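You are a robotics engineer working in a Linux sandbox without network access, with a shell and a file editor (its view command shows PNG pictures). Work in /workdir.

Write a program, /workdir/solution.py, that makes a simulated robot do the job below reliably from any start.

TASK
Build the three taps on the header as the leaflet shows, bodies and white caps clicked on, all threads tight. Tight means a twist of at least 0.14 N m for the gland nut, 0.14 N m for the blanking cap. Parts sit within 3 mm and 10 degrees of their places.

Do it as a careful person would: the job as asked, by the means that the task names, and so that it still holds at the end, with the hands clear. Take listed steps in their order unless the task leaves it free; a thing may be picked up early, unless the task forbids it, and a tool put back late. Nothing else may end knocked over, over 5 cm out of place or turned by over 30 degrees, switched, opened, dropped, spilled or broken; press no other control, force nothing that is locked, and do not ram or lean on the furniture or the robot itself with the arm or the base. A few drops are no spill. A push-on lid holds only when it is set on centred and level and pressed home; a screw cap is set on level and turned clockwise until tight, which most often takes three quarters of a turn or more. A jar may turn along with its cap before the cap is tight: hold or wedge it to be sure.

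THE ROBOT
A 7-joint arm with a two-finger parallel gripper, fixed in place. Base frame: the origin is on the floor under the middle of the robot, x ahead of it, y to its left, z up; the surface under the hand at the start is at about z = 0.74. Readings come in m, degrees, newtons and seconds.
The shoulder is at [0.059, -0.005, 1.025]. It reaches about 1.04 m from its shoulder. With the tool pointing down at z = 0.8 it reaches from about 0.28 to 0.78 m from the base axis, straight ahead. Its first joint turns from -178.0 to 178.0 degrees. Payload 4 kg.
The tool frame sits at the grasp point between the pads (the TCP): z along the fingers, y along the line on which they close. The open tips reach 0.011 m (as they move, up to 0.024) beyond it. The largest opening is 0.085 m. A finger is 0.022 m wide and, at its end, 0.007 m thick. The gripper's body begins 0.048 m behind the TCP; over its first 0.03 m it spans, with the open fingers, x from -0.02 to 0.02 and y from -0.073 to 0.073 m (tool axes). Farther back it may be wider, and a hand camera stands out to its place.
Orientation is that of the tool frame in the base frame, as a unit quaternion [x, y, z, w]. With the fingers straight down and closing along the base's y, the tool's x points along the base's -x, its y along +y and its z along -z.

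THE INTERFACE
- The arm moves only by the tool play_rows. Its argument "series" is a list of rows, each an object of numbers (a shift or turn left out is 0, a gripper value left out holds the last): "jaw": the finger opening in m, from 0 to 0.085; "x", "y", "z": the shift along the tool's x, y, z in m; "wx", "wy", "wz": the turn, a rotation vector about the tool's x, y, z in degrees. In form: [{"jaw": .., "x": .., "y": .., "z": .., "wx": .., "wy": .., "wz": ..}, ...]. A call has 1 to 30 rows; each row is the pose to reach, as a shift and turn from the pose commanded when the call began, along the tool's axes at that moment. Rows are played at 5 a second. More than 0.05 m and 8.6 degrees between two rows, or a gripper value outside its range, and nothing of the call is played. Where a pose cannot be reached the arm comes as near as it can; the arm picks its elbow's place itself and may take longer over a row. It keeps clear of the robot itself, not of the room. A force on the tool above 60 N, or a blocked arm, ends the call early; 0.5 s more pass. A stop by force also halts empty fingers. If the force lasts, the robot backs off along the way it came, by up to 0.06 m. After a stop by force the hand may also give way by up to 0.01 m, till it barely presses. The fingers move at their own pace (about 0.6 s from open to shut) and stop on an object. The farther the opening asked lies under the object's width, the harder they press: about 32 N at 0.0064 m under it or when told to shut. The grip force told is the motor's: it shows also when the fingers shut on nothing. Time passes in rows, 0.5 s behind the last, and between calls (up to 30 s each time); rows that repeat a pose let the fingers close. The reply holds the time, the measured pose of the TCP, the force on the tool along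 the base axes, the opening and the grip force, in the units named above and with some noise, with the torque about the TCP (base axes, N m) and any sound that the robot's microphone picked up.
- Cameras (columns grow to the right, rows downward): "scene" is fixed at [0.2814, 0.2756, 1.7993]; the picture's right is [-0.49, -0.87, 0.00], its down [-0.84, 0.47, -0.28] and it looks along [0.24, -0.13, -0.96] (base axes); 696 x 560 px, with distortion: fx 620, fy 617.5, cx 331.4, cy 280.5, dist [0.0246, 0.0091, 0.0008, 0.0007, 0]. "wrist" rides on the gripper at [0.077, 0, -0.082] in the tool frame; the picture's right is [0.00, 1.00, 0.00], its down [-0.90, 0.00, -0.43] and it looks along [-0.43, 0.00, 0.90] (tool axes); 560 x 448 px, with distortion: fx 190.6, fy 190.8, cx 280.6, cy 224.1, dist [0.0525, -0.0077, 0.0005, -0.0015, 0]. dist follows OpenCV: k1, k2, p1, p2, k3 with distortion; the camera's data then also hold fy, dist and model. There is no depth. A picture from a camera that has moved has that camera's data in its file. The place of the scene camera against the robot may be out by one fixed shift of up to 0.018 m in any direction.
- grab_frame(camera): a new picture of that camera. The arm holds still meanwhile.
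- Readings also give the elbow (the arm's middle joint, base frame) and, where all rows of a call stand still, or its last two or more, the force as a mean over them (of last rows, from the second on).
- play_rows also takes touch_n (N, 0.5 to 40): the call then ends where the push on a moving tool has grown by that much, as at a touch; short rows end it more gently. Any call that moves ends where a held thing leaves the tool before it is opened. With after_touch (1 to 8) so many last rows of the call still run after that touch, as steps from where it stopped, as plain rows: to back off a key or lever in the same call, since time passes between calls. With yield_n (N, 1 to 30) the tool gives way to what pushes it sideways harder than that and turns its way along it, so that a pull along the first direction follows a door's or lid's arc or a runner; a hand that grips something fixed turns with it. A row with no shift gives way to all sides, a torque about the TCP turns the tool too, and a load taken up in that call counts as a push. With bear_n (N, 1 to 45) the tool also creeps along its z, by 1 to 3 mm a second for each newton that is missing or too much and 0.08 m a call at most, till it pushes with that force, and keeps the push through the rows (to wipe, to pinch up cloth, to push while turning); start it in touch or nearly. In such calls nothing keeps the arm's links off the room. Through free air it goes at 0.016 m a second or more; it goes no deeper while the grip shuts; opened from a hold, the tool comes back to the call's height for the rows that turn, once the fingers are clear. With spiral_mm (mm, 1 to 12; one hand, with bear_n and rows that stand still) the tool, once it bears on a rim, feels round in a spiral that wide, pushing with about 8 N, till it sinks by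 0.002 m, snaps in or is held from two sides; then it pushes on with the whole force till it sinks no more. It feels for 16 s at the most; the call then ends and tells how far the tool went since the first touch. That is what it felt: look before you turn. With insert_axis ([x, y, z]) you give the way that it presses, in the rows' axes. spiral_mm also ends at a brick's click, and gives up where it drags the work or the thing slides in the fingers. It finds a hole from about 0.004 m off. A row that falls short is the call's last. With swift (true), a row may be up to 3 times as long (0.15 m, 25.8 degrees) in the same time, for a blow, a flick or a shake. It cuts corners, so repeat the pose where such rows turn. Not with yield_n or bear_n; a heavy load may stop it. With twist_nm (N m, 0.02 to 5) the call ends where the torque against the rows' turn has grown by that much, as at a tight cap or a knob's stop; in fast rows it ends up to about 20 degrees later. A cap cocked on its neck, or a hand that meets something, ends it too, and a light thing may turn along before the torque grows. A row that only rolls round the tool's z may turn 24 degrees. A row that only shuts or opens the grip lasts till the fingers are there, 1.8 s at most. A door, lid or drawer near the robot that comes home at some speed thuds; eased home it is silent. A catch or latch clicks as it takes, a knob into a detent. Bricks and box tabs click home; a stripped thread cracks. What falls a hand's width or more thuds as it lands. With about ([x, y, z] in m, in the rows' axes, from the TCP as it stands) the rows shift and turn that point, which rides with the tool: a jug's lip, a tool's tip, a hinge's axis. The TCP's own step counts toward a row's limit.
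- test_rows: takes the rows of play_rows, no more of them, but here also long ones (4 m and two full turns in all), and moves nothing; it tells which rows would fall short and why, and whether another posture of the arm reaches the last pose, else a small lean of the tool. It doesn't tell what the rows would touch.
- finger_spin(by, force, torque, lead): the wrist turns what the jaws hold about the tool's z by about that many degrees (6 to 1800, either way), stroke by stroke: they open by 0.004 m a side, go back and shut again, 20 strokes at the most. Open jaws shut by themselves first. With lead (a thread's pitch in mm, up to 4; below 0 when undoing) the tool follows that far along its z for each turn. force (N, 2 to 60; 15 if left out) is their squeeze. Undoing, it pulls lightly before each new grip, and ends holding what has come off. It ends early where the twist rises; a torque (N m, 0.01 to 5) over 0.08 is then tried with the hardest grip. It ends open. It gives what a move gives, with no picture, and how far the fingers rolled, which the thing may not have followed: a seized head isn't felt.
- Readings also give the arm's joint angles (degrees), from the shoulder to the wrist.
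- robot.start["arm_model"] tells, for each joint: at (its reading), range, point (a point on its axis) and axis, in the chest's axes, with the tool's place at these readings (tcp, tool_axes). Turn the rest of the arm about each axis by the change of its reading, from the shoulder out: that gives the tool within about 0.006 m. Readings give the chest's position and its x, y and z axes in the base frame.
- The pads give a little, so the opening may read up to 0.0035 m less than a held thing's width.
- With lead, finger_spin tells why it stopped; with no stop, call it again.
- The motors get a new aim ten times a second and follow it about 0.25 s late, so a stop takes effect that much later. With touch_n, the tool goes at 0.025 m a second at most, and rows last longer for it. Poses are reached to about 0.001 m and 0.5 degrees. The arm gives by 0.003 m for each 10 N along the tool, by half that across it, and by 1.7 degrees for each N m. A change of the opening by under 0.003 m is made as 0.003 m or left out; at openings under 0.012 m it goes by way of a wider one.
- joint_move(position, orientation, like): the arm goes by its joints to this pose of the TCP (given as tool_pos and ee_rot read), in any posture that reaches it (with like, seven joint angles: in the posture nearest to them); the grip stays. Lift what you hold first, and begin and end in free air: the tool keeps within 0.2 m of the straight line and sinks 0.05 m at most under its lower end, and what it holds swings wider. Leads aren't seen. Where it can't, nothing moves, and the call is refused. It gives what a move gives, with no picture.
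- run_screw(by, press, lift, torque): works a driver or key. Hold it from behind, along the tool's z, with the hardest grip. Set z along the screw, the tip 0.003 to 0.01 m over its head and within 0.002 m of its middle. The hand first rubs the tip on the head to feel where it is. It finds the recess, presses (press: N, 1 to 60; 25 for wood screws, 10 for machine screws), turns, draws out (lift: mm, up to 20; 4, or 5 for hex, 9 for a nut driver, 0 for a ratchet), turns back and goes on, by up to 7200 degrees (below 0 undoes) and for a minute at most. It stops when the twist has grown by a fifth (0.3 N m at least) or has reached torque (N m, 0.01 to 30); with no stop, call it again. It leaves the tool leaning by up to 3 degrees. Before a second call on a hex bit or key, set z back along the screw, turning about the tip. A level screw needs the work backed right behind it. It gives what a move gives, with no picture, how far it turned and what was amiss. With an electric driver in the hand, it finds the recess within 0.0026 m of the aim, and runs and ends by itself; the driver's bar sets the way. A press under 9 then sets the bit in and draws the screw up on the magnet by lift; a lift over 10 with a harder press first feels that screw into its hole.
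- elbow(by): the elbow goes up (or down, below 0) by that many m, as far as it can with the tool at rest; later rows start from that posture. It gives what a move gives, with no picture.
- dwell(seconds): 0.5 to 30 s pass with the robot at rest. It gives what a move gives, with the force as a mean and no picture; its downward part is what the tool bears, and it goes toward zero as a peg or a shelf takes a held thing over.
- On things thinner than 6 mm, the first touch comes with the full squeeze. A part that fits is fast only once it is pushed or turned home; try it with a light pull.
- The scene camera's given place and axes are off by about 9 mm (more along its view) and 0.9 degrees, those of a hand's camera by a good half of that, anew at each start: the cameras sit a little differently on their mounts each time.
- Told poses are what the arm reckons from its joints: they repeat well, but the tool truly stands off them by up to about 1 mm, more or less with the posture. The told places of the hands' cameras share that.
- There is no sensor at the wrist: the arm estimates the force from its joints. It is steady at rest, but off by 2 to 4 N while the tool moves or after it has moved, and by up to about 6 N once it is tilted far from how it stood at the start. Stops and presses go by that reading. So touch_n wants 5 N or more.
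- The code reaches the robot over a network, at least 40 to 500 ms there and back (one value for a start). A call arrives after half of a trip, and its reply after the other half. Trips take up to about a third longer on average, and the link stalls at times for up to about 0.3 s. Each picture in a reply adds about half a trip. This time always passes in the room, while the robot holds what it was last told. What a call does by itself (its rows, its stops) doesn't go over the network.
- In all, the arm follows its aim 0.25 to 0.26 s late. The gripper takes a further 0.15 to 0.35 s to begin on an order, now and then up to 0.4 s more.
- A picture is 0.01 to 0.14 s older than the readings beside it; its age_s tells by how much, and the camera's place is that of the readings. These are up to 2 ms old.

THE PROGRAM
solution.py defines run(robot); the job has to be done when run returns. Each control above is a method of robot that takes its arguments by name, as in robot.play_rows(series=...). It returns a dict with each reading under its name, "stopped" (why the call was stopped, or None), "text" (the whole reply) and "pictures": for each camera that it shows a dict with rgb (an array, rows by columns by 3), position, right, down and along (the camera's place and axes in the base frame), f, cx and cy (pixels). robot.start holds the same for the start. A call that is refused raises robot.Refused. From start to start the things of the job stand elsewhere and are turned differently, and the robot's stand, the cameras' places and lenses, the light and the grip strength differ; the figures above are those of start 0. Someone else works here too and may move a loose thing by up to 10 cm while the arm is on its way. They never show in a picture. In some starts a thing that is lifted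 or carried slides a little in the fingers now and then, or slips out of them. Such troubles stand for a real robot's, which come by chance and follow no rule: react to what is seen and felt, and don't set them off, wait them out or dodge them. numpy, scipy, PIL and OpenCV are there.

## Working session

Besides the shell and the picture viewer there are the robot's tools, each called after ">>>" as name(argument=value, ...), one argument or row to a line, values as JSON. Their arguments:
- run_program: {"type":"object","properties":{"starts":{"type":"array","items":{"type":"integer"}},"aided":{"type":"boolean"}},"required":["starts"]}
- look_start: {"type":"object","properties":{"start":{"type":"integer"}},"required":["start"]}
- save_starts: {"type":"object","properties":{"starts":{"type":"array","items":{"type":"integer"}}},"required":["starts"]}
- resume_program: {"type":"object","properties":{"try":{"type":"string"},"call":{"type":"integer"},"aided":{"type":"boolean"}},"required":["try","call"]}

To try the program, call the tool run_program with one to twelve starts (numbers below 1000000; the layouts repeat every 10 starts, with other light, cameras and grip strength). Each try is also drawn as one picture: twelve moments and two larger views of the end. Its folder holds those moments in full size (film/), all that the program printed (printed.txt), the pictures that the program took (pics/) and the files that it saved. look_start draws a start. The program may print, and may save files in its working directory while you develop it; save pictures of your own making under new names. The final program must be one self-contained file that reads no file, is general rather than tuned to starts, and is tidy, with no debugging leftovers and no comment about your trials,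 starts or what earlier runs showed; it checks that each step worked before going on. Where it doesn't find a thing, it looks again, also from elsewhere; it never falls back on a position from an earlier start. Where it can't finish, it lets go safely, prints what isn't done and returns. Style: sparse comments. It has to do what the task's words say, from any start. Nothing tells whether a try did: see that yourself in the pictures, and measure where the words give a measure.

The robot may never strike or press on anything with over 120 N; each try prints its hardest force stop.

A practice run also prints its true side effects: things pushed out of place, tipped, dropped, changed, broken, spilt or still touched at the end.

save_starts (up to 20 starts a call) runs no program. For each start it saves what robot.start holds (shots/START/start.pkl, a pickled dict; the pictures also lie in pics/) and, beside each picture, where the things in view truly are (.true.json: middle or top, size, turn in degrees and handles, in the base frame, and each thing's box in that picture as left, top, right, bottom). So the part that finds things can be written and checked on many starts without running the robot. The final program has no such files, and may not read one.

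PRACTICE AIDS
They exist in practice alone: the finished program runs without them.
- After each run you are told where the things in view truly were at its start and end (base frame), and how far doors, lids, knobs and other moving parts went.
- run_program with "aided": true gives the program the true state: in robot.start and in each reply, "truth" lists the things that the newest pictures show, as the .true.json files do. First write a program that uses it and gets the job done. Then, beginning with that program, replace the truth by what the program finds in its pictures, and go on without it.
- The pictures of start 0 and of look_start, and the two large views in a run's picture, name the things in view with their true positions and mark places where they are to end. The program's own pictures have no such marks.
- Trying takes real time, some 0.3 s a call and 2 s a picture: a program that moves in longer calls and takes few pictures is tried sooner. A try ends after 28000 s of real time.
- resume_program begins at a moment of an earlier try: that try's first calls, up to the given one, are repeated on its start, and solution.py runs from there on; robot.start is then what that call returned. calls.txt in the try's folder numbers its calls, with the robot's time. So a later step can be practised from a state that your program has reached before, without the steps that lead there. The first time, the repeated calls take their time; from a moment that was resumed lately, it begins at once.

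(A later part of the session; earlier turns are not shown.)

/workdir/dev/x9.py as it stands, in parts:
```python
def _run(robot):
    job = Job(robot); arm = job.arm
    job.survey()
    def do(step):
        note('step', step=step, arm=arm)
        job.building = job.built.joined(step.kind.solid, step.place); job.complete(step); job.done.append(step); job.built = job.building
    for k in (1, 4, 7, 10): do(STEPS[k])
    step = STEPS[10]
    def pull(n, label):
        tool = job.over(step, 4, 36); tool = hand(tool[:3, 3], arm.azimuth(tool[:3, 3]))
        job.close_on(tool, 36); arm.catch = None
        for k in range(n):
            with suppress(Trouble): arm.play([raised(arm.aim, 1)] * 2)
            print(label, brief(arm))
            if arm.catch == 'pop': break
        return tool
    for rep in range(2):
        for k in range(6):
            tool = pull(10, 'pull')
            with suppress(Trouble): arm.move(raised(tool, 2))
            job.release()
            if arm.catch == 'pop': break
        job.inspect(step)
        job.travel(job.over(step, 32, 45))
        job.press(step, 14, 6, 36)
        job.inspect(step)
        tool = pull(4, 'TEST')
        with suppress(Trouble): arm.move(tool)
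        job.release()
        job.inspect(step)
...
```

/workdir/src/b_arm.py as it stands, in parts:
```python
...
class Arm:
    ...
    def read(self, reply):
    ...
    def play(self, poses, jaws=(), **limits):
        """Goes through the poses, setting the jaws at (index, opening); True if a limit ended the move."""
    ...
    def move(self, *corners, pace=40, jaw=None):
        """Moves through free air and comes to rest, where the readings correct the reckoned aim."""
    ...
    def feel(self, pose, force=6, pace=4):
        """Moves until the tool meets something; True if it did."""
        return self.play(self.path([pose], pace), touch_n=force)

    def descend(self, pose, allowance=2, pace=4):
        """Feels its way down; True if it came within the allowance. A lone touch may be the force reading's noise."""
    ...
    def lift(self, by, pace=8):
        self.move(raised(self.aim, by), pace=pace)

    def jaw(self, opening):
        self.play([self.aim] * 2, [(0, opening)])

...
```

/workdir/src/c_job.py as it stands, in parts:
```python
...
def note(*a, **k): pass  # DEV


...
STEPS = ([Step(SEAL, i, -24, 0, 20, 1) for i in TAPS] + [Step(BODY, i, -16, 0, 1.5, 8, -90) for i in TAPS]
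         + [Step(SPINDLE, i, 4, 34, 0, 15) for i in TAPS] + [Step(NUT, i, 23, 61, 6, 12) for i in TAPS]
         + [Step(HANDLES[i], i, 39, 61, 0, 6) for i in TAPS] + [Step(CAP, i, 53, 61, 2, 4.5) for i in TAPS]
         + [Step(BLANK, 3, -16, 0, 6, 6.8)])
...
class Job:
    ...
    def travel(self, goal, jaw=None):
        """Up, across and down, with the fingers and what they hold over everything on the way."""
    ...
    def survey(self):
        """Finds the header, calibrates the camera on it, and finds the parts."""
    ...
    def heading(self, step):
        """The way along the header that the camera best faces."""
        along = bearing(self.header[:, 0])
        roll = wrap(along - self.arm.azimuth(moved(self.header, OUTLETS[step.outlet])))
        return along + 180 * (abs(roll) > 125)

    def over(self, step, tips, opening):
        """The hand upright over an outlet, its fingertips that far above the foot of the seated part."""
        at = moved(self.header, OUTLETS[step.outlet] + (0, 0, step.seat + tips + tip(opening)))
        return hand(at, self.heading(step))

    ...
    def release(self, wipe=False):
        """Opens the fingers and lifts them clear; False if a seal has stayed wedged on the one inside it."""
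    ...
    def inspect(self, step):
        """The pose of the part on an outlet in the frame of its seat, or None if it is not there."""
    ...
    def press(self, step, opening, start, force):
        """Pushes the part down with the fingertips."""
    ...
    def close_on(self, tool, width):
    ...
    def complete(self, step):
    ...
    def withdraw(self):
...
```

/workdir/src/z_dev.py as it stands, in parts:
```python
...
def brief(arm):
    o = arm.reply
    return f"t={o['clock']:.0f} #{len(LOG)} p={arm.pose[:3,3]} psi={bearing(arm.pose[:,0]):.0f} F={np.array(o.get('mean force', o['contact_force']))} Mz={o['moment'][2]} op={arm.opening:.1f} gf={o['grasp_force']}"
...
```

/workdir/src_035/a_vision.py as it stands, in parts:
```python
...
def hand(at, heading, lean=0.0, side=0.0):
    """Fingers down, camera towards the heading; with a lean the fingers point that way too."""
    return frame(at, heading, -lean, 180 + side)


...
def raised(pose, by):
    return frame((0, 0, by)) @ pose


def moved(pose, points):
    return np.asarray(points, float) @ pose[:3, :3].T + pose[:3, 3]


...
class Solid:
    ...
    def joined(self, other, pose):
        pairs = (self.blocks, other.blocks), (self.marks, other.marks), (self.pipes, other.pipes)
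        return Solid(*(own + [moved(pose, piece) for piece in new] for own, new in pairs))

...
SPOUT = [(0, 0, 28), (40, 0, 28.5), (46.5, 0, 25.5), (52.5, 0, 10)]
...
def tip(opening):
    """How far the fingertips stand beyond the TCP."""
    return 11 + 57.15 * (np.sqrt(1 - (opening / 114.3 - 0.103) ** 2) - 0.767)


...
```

```bash
cd /workdir; for s in 89 91; do grep -v '^$' runs/041_start$s/printed.txt | sed -n '/^pull/,$p' | cut -c1-170 | head -70; echo; done
```

```text
pull t=370 #172 p=[590.7   2.7 860.3] psi=0 F=[2.2 1.  0.7] Mz=-0.05 op=36.4 gf=32.2
pull t=371 #173 p=[590.7   2.7 860.3] psi=0 F=[ 2.1  1.1 -2.2] Mz=-0.09 op=36.4 gf=32.5
pull t=372 #174 p=[590.7   2.6 860.3] psi=0 F=[ 1.7  1.4 -5. ] Mz=-0.06 op=36.4 gf=32.3
pull t=373 #175 p=[590.7   2.6 860.3] psi=0 F=[ 1.8  1.4 -8.3] Mz=-0.07 op=36.4 gf=32.5
pull t=374 #176 p=[590.7   2.6 860.3] psi=0 F=[  1.8   1.4 -11.3] Mz=-0.07 op=36.4 gf=32.7
pull t=375 #177 p=[590.7   2.6 860.3] psi=0 F=[  1.8   1.3 -14. ] Mz=-0.07 op=36.4 gf=32.9
pull t=376 #178 p=[590.8   2.7 860.3] psi=-0 F=[  2.3   1.2 -15.6] Mz=-0.18 op=36.4 gf=31.6
    # 179 ['heard: pop']
pull t=377 #179 p=[591.1   3.2 868.7] psi=0 F=[-0.8  0.2 -1.2] Mz=0.1 op=36.4 gf=32.3
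  inspect #184 0.60 gap 2.0 turn 0.0 tilt 0 TRUE[590.   2. 842.] y119.0 t0
  click t=394 #187 p=[591.1   2.6 873.3] psi=-90 F=[-1.3  2.1  3.6] Mz=0.06 op=13.2 gf=1.2 pop short=0.48
  inspect #191 0.53 gap -0.3 turn 0.0 tilt 0 TRUE[590.   2. 841.] y120.0 t0
TEST t=407 #195 p=[590.9   2.6 859.5] psi=0 F=[ 2.   1.5 -0.3] Mz=-0.01 op=36.0 gf=32.7
TEST t=408 #196 p=[591.    2.8 860.8] psi=0 F=[-0.1  2.  -0.5] Mz=0.04 op=36.0 gf=31.5
TEST t=409 #197 p=[591.    2.9 861.7] psi=0 F=[ 1.1  2.1 -0.6] Mz=-0.01 op=36.0 gf=31.9
TEST t=410 #198 p=[591.    2.8 862.6] psi=0 F=[1.1 1.3 0.4] Mz=-0.06 op=36.0 gf=31.9
  inspect #203 0.53 gap 1.7 turn 0.0 tilt 0 TRUE[590.   2. 842.] y120.0 t0
pull t=427 #207 p=[590.7   2.5 860.1] psi=0 F=[-0.1  1.1  0.3] Mz=-0.06 op=36.4 gf=31.0
pull t=428 #208 p=[590.6   2.7 861.1] psi=0 F=[ 0.2  0.1 -0.5] Mz=-0.05 op=36.4 gf=31.0
pull t=430 #209 p=[590.7   2.7 861.8] psi=0 F=[ 0.3  0.5 -1.4] Mz=-0.04 op=36.4 gf=30.9
pull t=431 #210 p=[590.7   2.5 863.2] psi=0 F=[ 0.1  1.2 -0.5] Mz=-0.05 op=36.4 gf=31.5
pull t=432 #211 p=[590.8   2.6 864. ] psi=0 F=[ 1.   1.8 -1.2] Mz=-0.08 op=36.4 gf=31.4
pull t=433 #212 p=[590.5   2.7 865.3] psi=0 F=[ 0.2  0.4 -1.3] Mz=0.0 op=36.4 gf=31.8
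pull t=434 #213 p=[590.6   2.6 866. ] psi=0 F=[ 0.5  0.3 -0.4] Mz=0.0 op=36.4 gf=30.9
pull t=435 #214 p=[590.9   2.7 866.8] psi=0 F=[0.7 1.7 0. ] Mz=0.01 op=36.4 gf=31.5
pull t=436 #215 p=[590.7   2.4 868.3] psi=0 F=[ 1.3  1.6 -1.1] Mz=-0.03 op=36.4 gf=31.1
pull t=437 #216 p=[590.7   2.5 868.8] psi=0 F=[ 1.3  1.7 -0.2] Mz=-0.01 op=36.4 gf=30.6
pull t=448 #223 p=[590.7   2.7 860.3] psi=-0 F=[ 0.9  1.5 -1.5] Mz=-0.09 op=36.0 gf=38.1
pull t=449 #224 p=[590.9   2.7 861.2] psi=-0 F=[-0.2  0.4 -0.9] Mz=-0.07 op=36.0 gf=38.4
pull t=450 #225 p=[590.8   2.7 862.6] psi=-0 F=[-0.5  0.2 -0.5] Mz=-0.03 op=36.0 gf=38.0
pull t=451 #226 p=[590.9   2.6 863.1] psi=-0 F=[ 0.4  0.6 -0.5] Mz=0.02 op=36.0 gf=38.9
pull t=452 #227 p=[591.    2.8 864.2] psi=-0 F=[ 0.2  1.  -0.6] Mz=-0.02 op=36.0 gf=37.8
pull t=453 #228 p=[591.    2.8 865.6] psi=-0 F=[ 1.   0.  -0.8] Mz=-0.04 op=36.0 gf=38.6
pull t=454 #229 p=[591.    2.7 866.4] psi=-0 F=[ 0.9  1.6 -1. ] Mz=-0.05 op=36.0 gf=38.5
pull t=455 #230 p=[591.2   2.7 867.2] psi=-0 F=[ 0.9  2.3 -1.2] Mz=-0.1 op=36.0 gf=39.1
pull t=456 #231 p=[590.9   2.8 868.5] psi=-0 F=[-0.5  2.1 -1.7] Mz=-0.09 op=36.0 gf=38.3
pull t=457 #232 p=[591.    2.7 869.2] psi=-0 F=[-0.8  1.6 -0.9] Mz=-0.05 op=36.0 gf=37.9
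pull t=468 #239 p=[590.1   3.  860.7] psi=0 F=[-0.4  1.3  0.1] Mz=0.13 op=36.0 gf=38.3
pull t=469 #240 p=[590.1   2.8 861.4] psi=0 F=[1.3 0.  0.4] Mz=0.14 op=36.0 gf=38.6
pull t=470 #241 p=[590.3   3.  862.2] psi=0 F=[0.1 2.1 0.1] Mz=0.11 op=36.0 gf=38.2
pull t=472 #242 p=[590.4   2.8 862.9] psi=0 F=[-0.5  1.4  0.4] Mz=0.15 op=36.0 gf=38.3
pull t=473 #243 p=[590.3   2.9 864.5] psi=0 F=[ 0.9  1.9 -1.5] Mz=0.2 op=36.0 gf=37.7
pull t=474 #244 p=[590.5   2.8 865.5] psi=0 F=[ 0.2  2.2 -2.1] Mz=0.24 op=36.0 gf=37.9
pull t=475 #245 p=[590.6   2.7 866.1] psi=0 F=[ 0.8  2.4 -1.1] Mz=0.28 op=36.0 gf=38.4
pull t=476 #246 p=[590.4   2.6 867.2] psi=0 F=[ 1.2  1.4 -0.8] Mz=0.27 op=36.0 gf=38.1
pull t=477 #247 p=[590.6   2.6 868.3] psi=0 F=[ 0.3  1.6 -1.5] Mz=0.23 op=36.0 gf=38.5
pull t=478 #248 p=[590.6   2.8 869.3] psi=0 F=[ 0.8  3.6 -1.2] Mz=0.25 op=36.0 gf=38.4
pull t=489 #255 p=[590.6   2.4 859.9] psi=-0 F=[-0.4  1.1  1.2] Mz=-0.02 op=35.6 gf=38.3
pull t=490 #256 p=[590.8   2.7 861.6] psi=0 F=[-0.7  0.3  0.3] Mz=-0.01 op=35.6 gf=37.7
pull t=491 #257 p=[590.8   2.5 862.1] psi=-0 F=[-0.4  1.4  0.1] Mz=-0.01 op=35.6 gf=38.2
pull t=492 #258 p=[590.9   2.4 863.1] psi=-0 F=[ 0.2  1.2 -0.6] Mz=-0.01 op=35.6 gf=38.3
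pull t=493 #259 p=[590.7   2.6 864.5] psi=-0 F=[ 0.9  2.1 -0.1] Mz=-0.03 op=35.6 gf=38.1
pull t=494 #260 p=[590.8   2.4 865.3] psi=-0 F=[-0.2  3.1  0. ] Mz=-0.03 op=35.6 gf=38.8
pull t=495 #261 p=[590.8   2.4 865.9] psi=-0 F=[-0.6  1.9 -1.5] Mz=-0.03 op=35.6 gf=38.3
pull t=496 #262 p=[590.8   2.5 867.5] psi=-0 F=[ 0.7  1.6 -2.4] Mz=-0.05 op=35.6 gf=38.2
pull t=497 #263 p=[590.9   2.3 868.1] psi=-0 F=[ 0.7  0.9 -1.4] Mz=-0.05 op=35.6 gf=37.8
pull t=498 #264 p=[590.9   2.3 868.9] psi=-0 F=[ 0.9  1.6 -1.8] Mz=-0.08 op=35.6 gf=38.2
pull t=509 #271 p=[590.9   2.4 860.3] psi=0 F=[ 2.3 -0.1 -0.1] Mz=0.0 op=35.2 gf=37.7
pull t=510 #272 p=[590.7   2.3 861.3] psi=0 F=[ 1.4  0.4 -0.2] Mz=0.0 op=35.2 gf=38.4
pull t=511 #273 p=[591.    2.4 861.9] psi=0 F=[ 1.   1.6 -1.7] Mz=0.0 op=35.2 gf=38.1
pull t=512 #274 p=[590.9   2.3 863.5] psi=0 F=[ 0.3 -0.3 -1.4] Mz=-0.06 op=35.2 gf=38.7
pull t=514 #275 p=[591.1   2.5 864.8] psi=0 F=[ 0.4  0.4 -1.2] Mz=-0.04 op=35.2 gf=38.4
pull t=514 #276 p=[591.    2.6 865.3] psi=0 F=[ 0.   0.9 -2.4] Mz=-0.05 op=35.2 gf=38.4
pull t=516 #277 p=[591.1   2.3 866.3] psi=0 F=[-0.3  0.4 -2. ] Mz=-0.1 op=35.2 gf=38.6
pull t=517 #278 p=[591.    2.6 867. ] psi=0 F=[ 0.3  1.  -1.5] Mz=-0.12 op=35.2 gf=38.0
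pull t=518 #279 p=[590.5   2.4 868. ] psi=0 F=[ 0.5  1.9 -1.7] Mz=-0.06 op=35.2 gf=38.4
pull t=519 #280 p=[590.6   2.5 869.1] psi=0 F=[ 0.5  2.1 -0.7] Mz=-0.06 op=35.2 gf=38.6
pull t=534 #290 p=[590.6   2.4 859.8] psi=0 F=[ 0.5  0.8 -0.4] Mz=-0.05 op=35.2 gf=38.5
pull t=535 #291 p=[590.7   2.5 860.9] psi=0 F=[ 1.9  2.2 -0.4] Mz=-0.09 op=35.2 gf=38.4
pull t=536 #292 p=[590.5   2.5 861.9] psi=0 F=[ 0.6  1.8 -1.2] Mz=-0.09 op=35.2 gf=37.9

pull t=339 #151 p=[590.  203.  859.8] psi=21 F=[ 0.5  1.7 -3.3] Mz=0.02 op=35.5 gf=43.1
pull t=340 #152 p=[590.  203.  859.8] psi=21 F=[ 0.4  1.7 -6.7] Mz=0.04 op=35.5 gf=42.6
pull t=341 #153 p=[590.1 203.  859.8] psi=21 F=[ 0.2  1.6 -9.8] Mz=0.06 op=35.5 gf=43.0
pull t=342 #154 p=[590.1 203.  859.8] psi=21 F=[  0.2   1.6 -12.4] Mz=0.06 op=35.5 gf=41.9
pull t=343 #155 p=[590.1 203.  859.8] psi=21 F=[  0.7   1.4 -14.2] Mz=0.11 op=35.5 gf=42.3
pull t=344 #156 p=[590.1 203.  859.8] psi=21 F=[  1.3   1.3 -16. ] Mz=0.16 op=35.5 gf=43.2
    # 157 ['heard: pop']
pull t=346 #157 p=[590.2 202.5 866.3] psi=21 F=[1.  2.5 0.7] Mz=0.17 op=35.5 gf=41.7
  inspect #162 0.57 gap 0.8 turn 0.0 tilt 0 TRUE[590. 202. 842.] y-139.0 t0
  click t=364 #165 p=[590.2 204.1 873.4] psi=-90 F=[-2.4  1.   2.8] Mz=-0.11 op=13.7 gf=0.0 pop short=0.05
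  inspect #168 0.50 gap -0.5 turn -0.0 tilt 0 TRUE[590. 203. 841.] y-139.0 t0
TEST t=377 #172 p=[589.8 202.8 860.7] psi=21 F=[-1.3  1.2  0.6] Mz=-0.3 op=35.5 gf=42.5
TEST t=378 #173 p=[589.7 202.8 861.6] psi=21 F=[-1.1  1.7 -0.6] Mz=-0.32 op=35.5 gf=43.2
TEST t=379 #174 p=[589.5 202.5 862.9] psi=21 F=[-0.7  1.6 -1.6] Mz=-0.33 op=35.5 gf=42.7
TEST t=380 #175 p=[589.8 202.6 863.7] psi=21 F=[-0.7  1.7 -1.8] Mz=-0.27 op=35.5 gf=42.7
  inspect #180 0.59 gap 0.5 turn 0.0 tilt 0 TRUE[590. 202. 842.] y-139.0 t0
pull t=399 #184 p=[589.7 202.9 860.7] psi=21 F=[-0.9  0.2  1. ] Mz=-0.13 op=35.5 gf=42.9
pull t=400 #185 p=[589.8 202.9 861.7] psi=21 F=[-1.   0.4  0.3] Mz=-0.2 op=35.5 gf=42.8
pull t=401 #186 p=[589.8 203.1 862.4] psi=21 F=[-0.6  0.7 -0.6] Mz=-0.22 op=35.5 gf=42.6
pull t=402 #187 p=[589.8 202.7 863.9] psi=21 F=[-0.3  0.6 -1.4] Mz=-0.25 op=35.5 gf=42.2
pull t=404 #188 p=[589.6 202.9 864.8] psi=21 F=[-0.5  1.  -1.4] Mz=-0.27 op=35.5 gf=43.4
pull t=405 #189 p=[589.8 202.9 866.1] psi=21 F=[-0.6  0.9 -1.3] Mz=-0.22 op=35.5 gf=43.1
pull t=406 #190 p=[589.9 202.6 866.8] psi=21 F=[-0.4  1.  -1.6] Mz=-0.29 op=35.5 gf=42.9
pull t=407 #191 p=[589.7 202.7 867.6] psi=21 F=[-0.3  0.7 -1.4] Mz=-0.38 op=35.5 gf=43.1
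pull t=408 #192 p=[589.7 202.7 868.8] psi=21 F=[-0.6  1.7 -2. ] Mz=-0.38 op=35.5 gf=43.1
pull t=409 #193 p=[589.7 202.7 869.8] psi=21 F=[-0.1  1.4 -1.9] Mz=-0.36 op=35.5 gf=42.6
pull t=420 #200 p=[589.9 203.4 860.6] psi=21 F=[-1.   1.8 -1. ] Mz=0.05 op=35.2 gf=42.9
pull t=421 #201 p=[589.8 203.2 861.7] psi=21 F=[-0.9  1.5 -2.5] Mz=0.05 op=35.2 gf=43.8
pull t=422 #202 p=[590.2 203.4 862.5] psi=21 F=[-0.4  1.5 -2.6] Mz=-0.03 op=35.2 gf=43.2
pull t=424 #203 p=[589.8 203.4 864.1] psi=21 F=[-0.1  1.3 -3.2] Mz=-0.1 op=35.2 gf=43.6
pull t=425 #204 p=[590.2 203.3 865.1] psi=21 F=[-0.2  1.5 -3.4] Mz=-0.11 op=35.2 gf=43.0
pull t=426 #205 p=[590.1 203.3 865.8] psi=21 F=[ 0.3  1.7 -3.6] Mz=-0.1 op=35.2 gf=43.0
pull t=427 #206 p=[589.9 203.2 866.8] psi=21 F=[-0.4  1.6 -3.8] Mz=-0.11 op=35.2 gf=43.1
pull t=428 #207 p=[589.9 203.2 867.6] psi=21 F=[-0.6  2.2 -3.7] Mz=-0.13 op=35.2 gf=43.0
pull t=429 #208 p=[590.  203.2 869. ] psi=21 F=[-1.1  2.  -4. ] Mz=-0.15 op=35.2 gf=42.7
pull t=430 #209 p=[590.1 203.1 869.9] psi=21 F=[-1.3  2.2 -4.4] Mz=-0.13 op=35.2 gf=42.5
pull t=442 #216 p=[589.9 203.1 860.6] psi=21 F=[-1.2  1.1 -0.7] Mz=-0.11 op=35.2 gf=42.8
pull t=443 #217 p=[589.7 203.  861.9] psi=21 F=[-1.2  0.8 -2. ] Mz=-0.18 op=35.2 gf=42.6
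pull t=444 #218 p=[589.7 203.1 862.5] psi=21 F=[-1.5  0.6 -2.3] Mz=-0.2 op=35.2 gf=43.4
pull t=445 #219 p=[589.5 202.9 863.7] psi=21 F=[-1.1  0.8 -2.5] Mz=-0.32 op=35.2 gf=42.6
pull t=446 #220 p=[589.6 203.  864.3] psi=21 F=[-1.6  0.8 -3. ] Mz=-0.34 op=35.2 gf=42.9
pull t=447 #221 p=[589.6 203.  866. ] psi=21 F=[-1.4  0.7 -3.2] Mz=-0.27 op=35.2 gf=43.5
pull t=448 #222 p=[589.8 202.8 866.9] psi=21 F=[-1.   0.7 -3. ] Mz=-0.23 op=35.2 gf=43.4
pull t=449 #223 p=[589.9 202.9 867.7] psi=21 F=[-1.3  0.6 -3. ] Mz=-0.27 op=35.2 gf=42.9
pull t=450 #224 p=[589.9 202.8 869.2] psi=21 F=[-1.1  0.5 -3.3] Mz=-0.24 op=35.2 gf=43.2
pull t=451 #225 p=[590.  202.9 869.8] psi=21 F=[-0.9  0.7 -3. ] Mz=-0.22 op=35.2 gf=43.5
pull t=463 #232 p=[590.  203.3 860.9] psi=21 F=[-0.3  1.1  1.8] Mz=0.05 op=35.2 gf=43.4
pull t=464 #233 p=[590.1 203.3 862. ] psi=21 F=[-0.6  0.9  1.3] Mz=-0.02 op=35.2 gf=43.4
pull t=465 #234 p=[590.2 203.2 862.6] psi=21 F=[-0.8  1.1  0.1] Mz=-0.08 op=35.2 gf=43.4
pull t=466 #235 p=[590.1 203.6 864.1] psi=21 F=[-1.2  0.9 -0.9] Mz=-0.16 op=35.2 gf=42.8
pull t=467 #236 p=[590.3 203.3 864.8] psi=21 F=[-1.1  0.8 -1.3] Mz=-0.16 op=35.2 gf=43.1
pull t=468 #237 p=[590.  203.3 866.2] psi=21 F=[-1.1  1.2 -2.2] Mz=-0.18 op=35.2 gf=43.2
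pull t=469 #238 p=[590.4 203.3 867. ] psi=21 F=[-0.8  1.4 -2.3] Mz=-0.23 op=35.2 gf=43.3
pull t=470 #239 p=[590.2 203.2 867.7] psi=21 F=[-0.8  1.6 -2.7] Mz=-0.26 op=35.2 gf=43.8
pull t=472 #240 p=[590.3 203.  868.6] psi=21 F=[-1.2  1.6 -2.8] Mz=-0.22 op=35.2 gf=43.4
pull t=473 #241 p=[590. 203. 870.] psi=21 F=[-1.3  1.8 -3. ] Mz=-0.24 op=35.2 gf=42.8
pull t=484 #248 p=[590.2 203.2 861. ] psi=21 F=[-1.1  1.4  0.3] Mz=-0.03 op=35.2 gf=43.4
pull t=485 #249 p=[590.2 203.4 862. ] psi=21 F=[-1.1  1.  -0.1] Mz=-0.08 op=35.2 gf=43.1
pull t=486 #250 p=[590.5 203.3 862.9] psi=21 F=[-1.   0.7 -1.3] Mz=-0.1 op=35.2 gf=43.0
pull t=487 #251 p=[590.2 203.3 863.7] psi=21 F=[-0.7  0.9 -1.6] Mz=-0.11 op=35.2 gf=43.1
pull t=488 #252 p=[590.  203.1 864.8] psi=21 F=[-0.4  0.6 -1.9] Mz=-0.14 op=35.2 gf=43.7
pull t=490 #253 p=[590.2 203.1 866.1] psi=21 F=[-0.4  0.4 -2.5] Mz=-0.14 op=35.2 gf=43.1
pull t=491 #254 p=[590.2 203.1 866.7] psi=21 F=[-0.5  0.9 -2.5] Mz=-0.11 op=35.2 gf=42.6
pull t=492 #255 p=[590.2 203.1 867.7] psi=21 F=[-0.3  0.9 -2.4] Mz=-0.12 op=35.2 gf=43.2
pull t=493 #256 p=[590.  202.9 869. ] psi=21 F=[-0.7  0.8 -2.6] Mz=-0.21 op=35.2 gf=43.9
pull t=494 #257 p=[590.  203.  869.6] psi=21 F=[-1.1  0.8 -2.8] Mz=-0.22 op=35.2 gf=43.2
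pull t=505 #264 p=[589.9 203.1 860.5] psi=21 F=[-2.   2.1 -1.8] Mz=-0.02 op=35.2 gf=43.0
pull t=506 #265 p=[590.  203.1 861.4] psi=21 F=[-2.2  2.  -2.2] Mz=-0.04 op=35.2 gf=42.5
pull t=507 #266 p=[589.9 202.9 862.6] psi=21 F=[-2.2  1.9 -3.3] Mz=-0.09 op=35.2 gf=43.3
pull t=508 #267 p=[590.  203.1 863.4] psi=21 F=[-2.   2.1 -3.7] Mz=-0.14 op=35.2 gf=43.3
```

```bash
cd /workdir; for s in 89 91; do grep -v '^$' runs/041_start$s/printed.txt | tail -9 | cut -c1-170; echo; done; grep -n 'BODY = \|NUT = \|SPINDLE = ' -A4 src/a_vision.py | cut -c1-170; grep -v '^$' runs/038_start200/printed.txt | grep -B14 -A8 'heard: pop' | cut -c1-170
```

```text
pull t=544 #299 p=[590.9   2.5 868.8] psi=0 F=[ 0.2  1.1 -1.1] Mz=-0.06 op=35.2 gf=37.9
  inspect #304 0.53 gap 2.1 turn 0.0 tilt 0 TRUE[590.   2. 842.] y127.0 t0
  click t=560 #307 p=[591.4   2.5 872.6] psi=-90 F=[-0.4  0.8  1.9] Mz=0.23 op=24.0 gf=0.0 None short=-0.22
  inspect #310 0.44 gap -0.5 turn 0.0 tilt 0 TRUE[591.   2. 841.] y127.0 t0
TEST t=572 #314 p=[590.6   2.4 860.7] psi=0 F=[1.1 1.9 1.2] Mz=0.05 op=35.2 gf=38.3
TEST t=574 #315 p=[590.6   2.3 861.7] psi=0 F=[1.4 0.2 0.2] Mz=-0.04 op=35.2 gf=38.2
TEST t=574 #316 p=[590.5   2.1 862.4] psi=0 F=[ 1.6  0.8 -1.4] Mz=-0.04 op=35.2 gf=38.3
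TEST t=576 #317 p=[590.5   2.1 863.1] psi=0 F=[ 1.8  0.1 -0.7] Mz=-0.04 op=35.2 gf=38.5
  inspect #324 0.49 gap 2.3 turn 0.0 tilt 0 TRUE[590.   2. 842.] y127.0 t0

pull t=514 #273 p=[589.9 203.1 870. ] psi=21 F=[-1.3  1.1 -3.8] Mz=-0.32 op=35.2 gf=44.0
  inspect #278 0.59 gap 1.1 turn 0.0 tilt 0 TRUE[590. 202. 842.] y-141.0 t0
  click t=532 #281 p=[590.5 203.8 873.4] psi=-90 F=[-1.6  1.1  2.9] Mz=-0.13 op=14.4 gf=0.6 None short=0.05
  inspect #284 0.58 gap 1.2 turn 0.0 tilt 0 TRUE[590. 202. 842.] y-141.0 t0
TEST t=546 #288 p=[589.8 203.2 860.7] psi=21 F=[0.3 1.9 2. ] Mz=-0.1 op=35.2 gf=43.5
TEST t=547 #289 p=[590.  203.3 861.8] psi=21 F=[0.5 2.2 1.6] Mz=-0.11 op=35.2 gf=43.0
TEST t=548 #290 p=[590.  203.4 862.9] psi=21 F=[ 0.3  2.4 -0.1] Mz=-0.09 op=35.2 gf=43.5
TEST t=549 #291 p=[589.8 203.4 864.1] psi=21 F=[ 0.8  1.5 -0.5] Mz=-0.11 op=35.2 gf=43.3
  inspect #296 0.60 gap 1.5 turn 0.0 tilt 0 TRUE[590. 202. 842.] y-141.0 t0

179:BODY = Kind('body', Solid([drum(17.5, 0, 37.5), drum(12.9, 37.5, 50)], [ring(7.6, 50), bore(13)],
180-                          [rod(7.5, a, b) for a, b in zip(SPOUT, SPOUT[1:])]),
181-            50, 27, 39, 360, None, (12.9, 7.6), ring(10.4, 50), ((-90, -101), (-90, 0), (-90, 101), (153, 0)))
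182-STEM = [drum(3.1, 30, 47), drum(2.5, 47, 57)]
183:SPINDLE = Kind('spindle', Solid([drum(6.9, 0, 30)], [], STEM), 57, 5.5, 34.5, 90, 42, (),
184-               np.vstack([ring(5.5, 28, 8), [(0, 0, z) for z in range(18, 55, 2)]]), ((-90, 0),))
185-SOCKETED = Solid([], [ring(6.9, 30)], [drum(6.9, 13, 30), *STEM])
186:NUT = Kind('gland nut', Solid([drum(18.2, 0, 16)], [ring(4.4, 16), bore(14.2)]),
187-           16, 36, 3, 0, None, (18.2, 4.4), ring(11, 16))
188-CAP = Kind('white cap', Solid([drum(8.5, 0, 12.3), (ring(8.5, 12.3), ring(6.5, 14))], [bore(3.4)]),
189-           14, 17, 3, 0, None, (8.4,), ring(4, 14))
190-BLANK = Kind('blanking cap', Solid([drum(17.7, 0, 22)], [bore(13.3)]), 22, 35.5, 10, 0, 44, (17.7,), ring(11, 22))
  inspect #361 0.59 gap 6.0 turn 0.0 tilt 0 TRUE[500. 162. 847.] y-102.0 t0
  stroke t=714 #365 p=[500.7 162.6 864.4] psi=-100 F=[ 0.4 -2.   0.8] Mz=-0.04 op=36.3 gf=25.2  stiff=False
  stroke t=732 #367 p=[500.7 161.9 863. ] psi=-77 F=[-2.  -2.   0.6] Mz=-0.08 op=35.5 gf=26.1  stiff=True
  twists twists=[0.13, 0.0, 0.12, 0.06, 0.03, 0.03, 0.06, 0.19, 0.2, 0.13, 0.1]
  slack t=754 #380 p=[500.4 162.8 862.9] psi=96 F=[-0.7 -1.1  0. ] Mz=0.09 op=45.5 gf=0.1 
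  stroke t=758 #382 p=[500.3 163.  863.3] psi=113 F=[-1.3 -2.  -0.2] Mz=0.17 op=36.3 gf=26.4  stiff=True
  twists twists=[0.2, 0.03, 0.13, 0.3, 0.03, 0.07, 0.08, -0.01, 0.19, 0.17, 0.25]
  slack t=777 #395 p=[500.5 162.3 862.7] psi=96 F=[-1.5 -0.6  0.1] Mz=0.23 op=44.8 gf=0.0 
  stroke t=787 #397 p=[500.6 162.1 861.6] psi=-99 F=[ 0.5 -2.   1.7] Mz=0.14 op=35.9 gf=25.3  stiff=False
  stroke t=800 #399 p=[500.6 161.7 859.7] psi=-99 F=[-1.1 -3.   0.7] Mz=0.13 op=35.9 gf=23.5  stiff=False
  stroke t=808 #401 p=[500.7 162.3 860.3] psi=132 F=[-0.6 -0.6  0. ] Mz=-0.02 op=36.6 gf=25.4  stiff=True
  twists twists=[0.16, 0.3, 0.5]
  slack t=816 #406 p=[500.1 162.9 859.8] psi=128 F=[-0.5 -0.8  0.9] Mz=0.27 op=45.5 gf=0.1 
  stroke t=819 #408 p=[499.9 163.1 860.2] psi=131 F=[-1.6 -1.8 -1.2] Mz=0.08 op=35.2 gf=23.3  stiff=True
    # 409 ['heard: pop']
  twists twists=[-0.02, 0.04, -0.07, 0.1, 0.15, 0.06, -0.01, 0.16, 0.01, -0.02, 0.04]
  slack t=837 #421 p=[499.9 162.  859.4] psi=96 F=[-1.5 -1.3  1.1] Mz=0.14 op=45.5 gf=0.1 
  stroke t=849 #423 p=[500.3 162.4 859.5] psi=-99 F=[ 0.1 -1.8 -0.9] Mz=0.01 op=36.6 gf=27.8  stiff=True
  twists twists=[0.16, 0.05, -0.07, 0.07, 0.23, 0.08, 0.03, 0.14, -0.1, -0.1, 0.11]
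  slack t=872 #436 p=[500.4 162.4 859.5] psi=97 F=[-0.  -3.4  0.4] Mz=0.09 op=45.1 gf=0.1 
  stroke t=881 #438 p=[500.6 162.2 859.1] psi=-100 F=[-2.4 -2.4  0.2] Mz=0.21 op=36.6 gf=25.5  stiff=True
  twists twists=[0.05, 0.01, 0.11, -0.03, 0.27, 0.02, 0.13, 0.02, -0.18, 0.02, 0.2]
  slack t=904 #451 p=[500.  161.7 859.5] psi=97 F=[ 1.3 -3.3  0.2] Mz=0.19 op=45.5 gf=0.1 
```

```bash
cd /workdir; grep -n '^SPOUT\|^OUTLETS' -A1 src/a_vision.py | cut -c1-200; cat > dev/x10.py <<'EOF'
def _run(robot):
    job = Job(robot); arm = job.arm
    job.survey()
    def do(step):
        note('step', step=step, arm=arm)
        job.building = job.built.joined(step.kind.solid, step.place); job.complete(step); job.done.append(step); job.built = job.building
    def pop(step, tips, width, high=0):
        for k in range(5):
            tool = job.over(step, tips, width)
            job.travel(raised(tool, 40))
            job.close_on(tool, width); arm.catch = None
            with suppress(Trouble): arm.play([raised(arm.aim, z) for z in range(1, 12)])
            print('pulled', brief(arm), arm.catch)
            if high and arm.catch == 'pop':
                arm.move(raised(tool, high), pace=5); arm.descend(tool, pace=2.5); print('back', brief(arm))
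            else:
                with suppress(Trouble): arm.move(raised(tool, 2))
            job.release()
            if arm.catch == 'pop': return
    for k in (1, 4): do(STEPS[k])
    body = STEPS[4]
    pop(body, 39, 27)
    job.inspect(body); job.press(body, 0, 4, 28); print('RESULT A', arm.catch)
    if arm.catch != 'snap':
        tool = job.over(body, 40, 27); job.close_on(tool, 27); arm.lift(30); arm.descend(tool, pace=2.5); job.release()
        job.press(body, 0, 4, 28); print('RESULT A2', arm.catch)
    for k in (7, 10): do(STEPS[k])
    step = STEPS[10]
    pop(step, 4, 36, 30)
    job.inspect(step); job.press(step, 14, 6, 36); print('RESULT B', arm.catch)
    if arm.catch == 'snap': pop(step, 4, 36)
    job.inspect(step)
    home = job.over(step, 16, 14)
    arm.move(raised(home, 3), jaw=14)
    with suppress(Trouble): arm.play([arm.aim] * 15, bear_n=42)
    print('RESULT D', brief(arm), arm.catch); arm.aim = arm.pose; arm.unsure = True; arm.lift(40)
    if arm.catch == 'snap': pop(step, 4, 36)
    for r in (27.5, 30):
        at = moved(job.header @ body.place, (r, 0, SPOUT[0][2] + 7.5 + tip(0)))
        home = hand(at, job.heading(step))
        job.travel(raised(home, 60), jaw=0); arm.move(raised(home, 8), pace=8)
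        arm.feel(raised(home, -30), 34, pace=1.5); print('RESULT C', brief(arm), arm.pose[2, 3] - home[2, 3], arm.catch)
        arm.move(raised(home, 60), pace=8)
        job.inspect(step)
    job.withdraw()
EOF
src/build ../dev/x10.py
```

```text
178:SPOUT = [(0, 0, 28), (40, 0, 28.5), (46.5, 0, 25.5), (52.5, 0, 10)]
179-BODY = Kind('body', Solid([drum(17.5, 0, 37.5), drum(12.9, 37.5, 50)], [ring(7.6, 50), bore(13)],
--
193:OUTLETS = np.array([(x, 0, 0) for x in (-76, 0, 76, 144)], float)
194-OUTLET_HEIGHT = 70
```

>>> run_program(
  starts=[89,91],
  aided=true,
)

```text
start 89: the program ran to its end; ended at 384 s after 183 calls; force stops 0; side effects: none; picture: runs/042_start89/film.png
truly, at the start (base frame, m): tap header middle [0.575, -0.03, 0.775], turned -90.0 degrees; outlet seal middle [0.521, 0.34, 0.748], turned -92.0 degrees; tap spindle middle [0.52, -0.23, 0.772], turned -90.0 degrees; red wing handle middle [0.79, -0.272, 0.751], turned 140.0 degrees; outlet seal middle [0.519, 0.26, 0.748], turned -92.0 degrees; tap spindle middle [0.52, -0.31, 0.772], turned -90.0 degrees; blue wing handle middle [0.711, -0.32, 0.751], turned 176.0 degrees; outlet seal middle [0.516, 0.18, 0.748], turned -92.0 degrees; tap spindle middle [0.52, -0.39, 0.772], turned -90.0 degrees; orange wing handle middle [0.574, -0.311, 0.751], turned 37.0 degrees; tap body middle [0.654, 0.378, 0.769], turned 6.0 degrees; gland nut middle [0.698, -0.129, 0.748], turned 6.0 degrees; handle cap middle [0.751, -0.124, 0.747], turned -176.0 degrees; tap body middle [0.751, 0.217, 0.769], turned 130.0 degrees; gland nut middle [0.786, -0.363, 0.752], turned -166.0 degrees; handle cap middle [0.785, -0.12, 0.747], turned -176.0 degrees
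truly, at the end (base frame, m): tap header middle [0.575, -0.03, 0.775], turned -90.0 degrees; outlet seal middle [0.521, 0.34, 0.748], turned -92.0 degrees; tap spindle middle [0.52, -0.23, 0.772], turned -90.0 degrees; red wing handle middle [0.79, -0.272, 0.751], turned 140.0 degrees; outlet seal middle [0.59, 0.002, 0.79], turned -158.0 degrees; tap spindle middle [0.52, -0.31, 0.772], turned -90.0 degrees; outlet seal middle [0.516, 0.18, 0.748], turned -92.0 degrees; tap spindle middle [0.591, 0.002, 0.842], turned -90.0 degrees; orange wing handle middle [0.574, -0.311, 0.751], turned 37.0 degrees; tap body middle [0.57, 0.0, 0.819], turned -85.0 degrees; gland nut middle [0.698, -0.129, 0.748], turned 6.0 degrees; handle cap middle [0.751, -0.124, 0.747], turned -176.0 degrees; tap body middle [0.751, 0.217, 0.769], turned 130.0 degrees; gland nut middle [0.591, 0.002, 0.841], turned 118.0 degrees; handle cap middle [0.785, -0.12, 0.747], turned -176.0 degrees; tap body middle [0.747, 0.063, 0.765], turned 84.0 degrees

start 91: the program ran to its end; ended at 410 s after 192 calls; force stops 0; side effects: none; picture: runs/042_start91/film.png
truly, at the start (base frame, m): tap header middle [0.575, 0.17, 0.775], turned -90.0 degrees; outlet seal middle [0.525, 0.532, 0.748], turned -90.0 degrees; tap spindle middle [0.52, -0.03, 0.772], turned -90.0 degrees; red wing handle middle [0.701, 0.056, 0.747], turned 64.0 degrees; outlet seal middle [0.525, 0.452, 0.748], turned -90.0 degrees; tap spindle middle [0.52, -0.11, 0.772], turned -90.0 degrees; blue wing handle middle [0.757, -0.122, 0.751], turned 173.0 degrees; outlet seal middle [0.525, 0.372, 0.748], turned -90.0 degrees; tap spindle middle [0.52, -0.19, 0.772], turned -90.0 degrees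; orange wing handle middle [0.639, -0.106, 0.751], turned 142.0 degrees; tap body middle [0.557, 0.603, 0.769], turned -129.0 degrees; gland nut middle [0.617, -0.2, 0.752], turned 177.0 degrees; handle cap middle [0.769, 0.015, 0.747], turned 23.0 degrees; tap body middle [0.722, 0.564, 0.769], turned -7.0 degrees; gland nut middle [0.694, -0.181, 0.752], turned -142.0 degrees; handle cap middle [0.77, -0.074, 0.751], turned 62.0 degrees
truly, at the end (base frame, m): tap header middle [0.575, 0.17, 0.775], turned -90.0 degrees; outlet seal middle [0.525, 0.532, 0.748], turned -90.0 degrees; tap spindle middle [0.52, -0.03, 0.772], turned -90.0 degrees; red wing handle middle [0.701, 0.056, 0.747], turned 64.0 degrees; outlet seal middle [0.59, 0.202, 0.79], turned -144.0 degrees; tap spindle middle [0.591, 0.202, 0.842], turned -91.0 degrees; blue wing handle middle [0.757, -0.122, 0.751], turned 173.0 degrees; outlet seal middle [0.525, 0.372, 0.748], turned -90.0 degrees; tap spindle middle [0.52, -0.19, 0.772], turned -90.0 degrees; orange wing handle middle [0.639, -0.106, 0.751], turned 142.0 degrees; tap body middle [0.557, 0.603, 0.769], turned -129.0 degrees; gland nut middle [0.591, 0.203, 0.841], turned -138.0 degrees; handle cap middle [0.769, 0.015, 0.747], turned 23.0 degrees; tap body middle [0.57, 0.203, 0.819], turned -91.0 degrees; gland nut middle [0.694, -0.181, 0.752], turned -142.0 degrees; handle cap middle [0.77, -0.074, 0.751], turned 62.0 degrees
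```

```bash
cd /workdir; for s in 89 91; do grep -v '^$' runs/042_start$s/printed.txt | grep 'RESULT\|pulled\|back\|heard\|Trouble\|STOP' | cut -c1-170; echo; done
```

```text
    # 73 ['heard: snap']
    # 81 ['heard: pop']
pulled t=152 #81 p=[591.4   2.5 867.3] psi=-90 F=[ 0.2  0.5 -1.5] Mz=0.14 op=26.8 gf=31.2 pop
    # 88 ['heard: snap']
RESULT A snap
    # 169 ['heard: pop']
pulled t=358 #169 p=[590.7   2.8 870.5] psi=-90 F=[ 0.2  1.3 -1. ] Mz=0.12 op=36.4 gf=31.8 pop
back t=362 #171 p=[590.4   3.1 860.9] psi=-90 F=[1.2 1.1 4.1] Mz=-0.03 op=36.4 gf=31.6
RESULT B pop
RESULT D t=382 #182 p=[591.3   2.7 873.1] psi=-90 F=[-9.5 -0.9 35.1] Mz=0.11 op=14.9 gf=4.6 pop
    # 183 STOP stopped in row 6: the held thing left the tool; the commanded pose is now the measured one
Traceback (most recent call last):
<run_path>.Trouble: stopped in row 6: the held thing left the tool; the commanded pose is now the measured one

    # 74 ['heard: snap']
    # 82 ['heard: pop']
pulled t=163 #82 p=[590.4 202.8 868.3] psi=-90 F=[-0.4  0.9 -1.8] Mz=-0.36 op=26.8 gf=43.6 pop
    # 89 ['heard: snap']
RESULT A snap
    # 178 ['heard: pop']
pulled t=382 #178 p=[589.9 203.3 871.4] psi=-90 F=[-0.8  1.2 -1.1] Mz=-0.14 op=36.0 gf=43.2 pop
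back t=388 #180 p=[589.8 203.1 861.6] psi=-90 F=[0.3 1.1 0.9] Mz=0.08 op=36.0 gf=42.8
RESULT B pop
RESULT D t=409 #191 p=[590.6 203.2 873.2] psi=-90 F=[-9.  -4.3 34.3] Mz=-0.05 op=15.1 gf=4.5 pop
    # 192 STOP stopped in row 6: the held thing left the tool; the commanded pose is now the measured one
Traceback (most recent call last):
<run_path>.Trouble: stopped in row 6: the held thing left the tool; the commanded pose is now the measured one
```

```bash
cd /workdir; python - <<'EOF'
s=open('dev/x10.py').read()
a=s.index("    for k in (1, 4): do")
s=s[:a]+'''    for k in (1, 4, 7, 10): do(STEPS[k])
    body, step = STEPS[4], STEPS[10]
    pop(step, 4, 36)
    for opening, force in ((39, 28), (39, 40), (42, 34), (30, 40)):
        if arm.catch == 'snap': pop(step, 4, 36)
        job.inspect(step)
        home = job.over(body, 35.5, max(opening, 36))
        arm.move(raised(home, 30), jaw=max(opening, 39)); arm.descend(raised(home, 2))
        with suppress(Trouble):
            if opening < 36: arm.jaw(opening)
            arm.feel(raised(home, -30), force, pace=1.5)
        print('RESULT C', opening, force, brief(arm), arm.pose[2, 3] - home[2, 3], arm.catch)
        with suppress(Trouble): job.release()
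        job.inspect(step)
    job.withdraw()
'''
open('dev/x10.py','w').write(s)
EOF
src/build ../dev/x10.py
```

```text
(no output)
```

>>> run_program(
  starts=[89,91],
  aided=true,
)

```text
start 89: the program ran to its end; ended at 502 s after 257 calls; force stops 0; side effects: none; picture: runs/043_start89/film.png
truly, at the start (base frame, m): tap header middle [0.575, -0.03, 0.775], turned -90.0 degrees; outlet seal middle [0.521, 0.34, 0.748], turned -92.0 degrees; tap spindle middle [0.52, -0.23, 0.772], turned -90.0 degrees; red wing handle middle [0.79, -0.272, 0.751], turned 140.0 degrees; outlet seal middle [0.519, 0.26, 0.748], turned -92.0 degrees; tap spindle middle [0.52, -0.31, 0.772], turned -90.0 degrees; blue wing handle middle [0.711, -0.32, 0.751], turned 176.0 degrees; outlet seal middle [0.516, 0.18, 0.748], turned -92.0 degrees; tap spindle middle [0.52, -0.39, 0.772], turned -90.0 degrees; orange wing handle middle [0.574, -0.311, 0.751], turned 37.0 degrees; tap body middle [0.654, 0.378, 0.769], turned 6.0 degrees; gland nut middle [0.698, -0.129, 0.748], turned 6.0 degrees; handle cap middle [0.751, -0.124, 0.747], turned -176.0 degrees; tap body middle [0.751, 0.217, 0.769], turned 130.0 degrees; gland nut middle [0.786, -0.363, 0.752], turned -166.0 degrees; handle cap middle [0.785, -0.12, 0.747], turned -176.0 degrees
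truly, at the end (base frame, m): tap header middle [0.575, -0.03, 0.775], turned -90.0 degrees; outlet seal middle [0.521, 0.34, 0.748], turned -92.0 degrees; tap spindle middle [0.52, -0.23, 0.772], turned -90.0 degrees; red wing handle middle [0.79, -0.272, 0.751], turned 140.0 degrees; outlet seal middle [0.59, 0.002, 0.79], turned -147.0 degrees; tap spindle middle [0.52, -0.31, 0.772], turned -90.0 degrees; blue wing handle middle [0.711, -0.32, 0.751], turned 176.0 degrees; outlet seal middle [0.516, 0.18, 0.748], turned -92.0 degrees; tap spindle middle [0.59, 0.002, 0.843], turned -92.0 degrees; orange wing handle middle [0.574, -0.311, 0.751], turned 37.0 degrees; tap body middle [0.569, 0.003, 0.819], turned -91.0 degrees; gland nut middle [0.698, -0.129, 0.748], turned 6.0 degrees; handle cap middle [0.751, -0.124, 0.747], turned -176.0 degrees; tap body middle [0.751, 0.217, 0.769], turned 130.0 degrees; gland nut middle [0.59, 0.002, 0.841], turned 118.0 degrees; handle cap middle [0.785, -0.12, 0.747], turned -176.0 degrees

start 91: the program ran to its end; ended at 571 s after 272 calls; force stops 0; side effects: none; picture: runs/043_start91/film.png
truly, at the start (base frame, m): tap header middle [0.575, 0.17, 0.775], turned -90.0 degrees; outlet seal middle [0.525, 0.532, 0.748], turned -90.0 degrees; tap spindle middle [0.52, -0.03, 0.772], turned -90.0 degrees; red wing handle middle [0.701, 0.056, 0.747], turned 64.0 degrees; outlet seal middle [0.525, 0.452, 0.748], turned -90.0 degrees; tap spindle middle [0.52, -0.11, 0.772], turned -90.0 degrees; blue wing handle middle [0.757, -0.122, 0.751], turned 173.0 degrees; outlet seal middle [0.525, 0.372, 0.748], turned -90.0 degrees; tap spindle middle [0.52, -0.19, 0.772], turned -90.0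 degrees; orange wing handle middle [0.639, -0.106, 0.751], turned 142.0 degrees; tap body middle [0.557, 0.603, 0.769], turned -129.0 degrees; gland nut middle [0.617, -0.2, 0.752], turned 177.0 degrees; handle cap middle [0.769, 0.015, 0.747], turned 23.0 degrees; tap body middle [0.722, 0.564, 0.769], turned -7.0 degrees; gland nut middle [0.694, -0.181, 0.752], turned -142.0 degrees; handle cap middle [0.77, -0.074, 0.751], turned 62.0 degrees
truly, at the end (base frame, m): tap header middle [0.575, 0.17, 0.775], turned -90.0 degrees; outlet seal middle [0.525, 0.532, 0.748], turned -90.0 degrees; tap spindle middle [0.52, -0.03, 0.772], turned -90.0 degrees; red wing handle middle [0.701, 0.056, 0.747], turned 64.0 degrees; outlet seal middle [0.59, 0.202, 0.79], turned -134.0 degrees; tap spindle middle [0.59, 0.202, 0.843], turned -89.0 degrees; blue wing handle middle [0.757, -0.122, 0.751], turned 173.0 degrees; outlet seal middle [0.525, 0.372, 0.748], turned -90.0 degrees; tap spindle middle [0.52, -0.19, 0.772], turned -90.0 degrees; orange wing handle middle [0.639, -0.106, 0.751], turned 142.0 degrees; tap body middle [0.557, 0.603, 0.769], turned -129.0 degrees; gland nut middle [0.595, -0.269, 0.752], turned 168.0 degrees; handle cap middle [0.769, 0.015, 0.747], turned 23.0 degrees; tap body middle [0.569, 0.202, 0.819], turned -89.0 degrees; gland nut middle [0.694, -0.181, 0.752], turned -142.0 degrees; handle cap middle [0.77, -0.074, 0.751], turned 62.0 degrees
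```

```bash
cd /workdir; for s in 89 91; do grep -v '^$' runs/043_start$s/printed.txt | grep 'RESULT\|pulled\|back\|heard\|Trouble\|STOP' | cut -c1-170; echo; done
```

```text
    # 73 ['heard: snap']
    # 197 ['heard: pop']
pulled t=397 #197 p=[590.7   2.1 871.2] psi=-90 F=[ 1.4  0.6 -0.8] Mz=0.0 op=36.4 gf=31.5 pop
    # 205 ['heard: snap']
RESULT C 39 28 t=410 #205 p=[590.7   3.  852. ] psi=-90 F=[ 0.  -0.3  3.1] Mz=-0.04 op=38.8 gf=1.3 0.032194430742038094 snap
    # 214 ['heard: pop']
pulled t=425 #214 p=[591.5   3.  871. ] psi=-90 F=[ 0.8  0.3 -0.3] Mz=0.01 op=36.4 gf=33.5 pop
    # 222 ['heard: snap']
RESULT C 39 40 t=439 #222 p=[591.3   3.5 852.2] psi=-90 F=[-0.6  0.9  4.6] Mz=0.03 op=38.8 gf=0.4 0.23219443074196988 snap
    # 232 ['heard: pop']
pulled t=455 #232 p=[590.7   2.  870.8] psi=-90 F=[ 0.8 -0.1 -1.5] Mz=0.06 op=36.4 gf=34.3 pop
RESULT C 42 34 t=469 #240 p=[590.4   3.5 851.4] psi=-90 F=[-1.7  1.6  5.2] Mz=-0.03 op=42.0 gf=1.9 -0.17826887966839422 pop
    # 251 ['heard: snap']
RESULT C 30 40 t=487 #251 p=[590.8   2.  852.8] psi=-90 F=[-1.7  0.8  4. ] Mz=0.15 op=36.4 gf=30.4 0.48564346434250183 snap

    # 73 ['heard: snap']
    # 219 ['heard: pop']
pulled t=475 #219 p=[590.5 203.1 871.1] psi=-90 F=[-0.8  2.  -2.2] Mz=-0.15 op=36.0 gf=35.5 pop
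RESULT C 39 28 t=489 #227 p=[588.9 204.5 852.2] psi=-90 F=[-2.9  0.3  3.4] Mz=-0.23 op=39.6 gf=1.7 -0.021080016356677334 pop
    # 237 ['heard: snap']
RESULT C 39 40 t=506 #237 p=[590.7 203.2 852.4] psi=-90 F=[-1.4 -0.2  4.7] Mz=-0.1 op=39.6 gf=1.3 0.17891998364348183 snap
    # 247 ['heard: pop']
pulled t=522 #247 p=[590.2 203.1 871. ] psi=-90 F=[-0.6  2.  -1.4] Mz=-0.1 op=36.0 gf=43.1 pop
RESULT C 42 34 t=537 #255 p=[588.6 203.6 850.7] psi=-90 F=[-2.8  1.6  3.8] Mz=-0.32 op=42.4 gf=1.6 -1.1315433268653123 pop
    # 266 ['heard: snap']
RESULT C 30 40 t=556 #266 p=[590.2 203.6 852.8] psi=-90 F=[-1.5 -0.2  3.2] Mz=-0.23 op=35.5 gf=24.5 0.2323690173312798 snap
```

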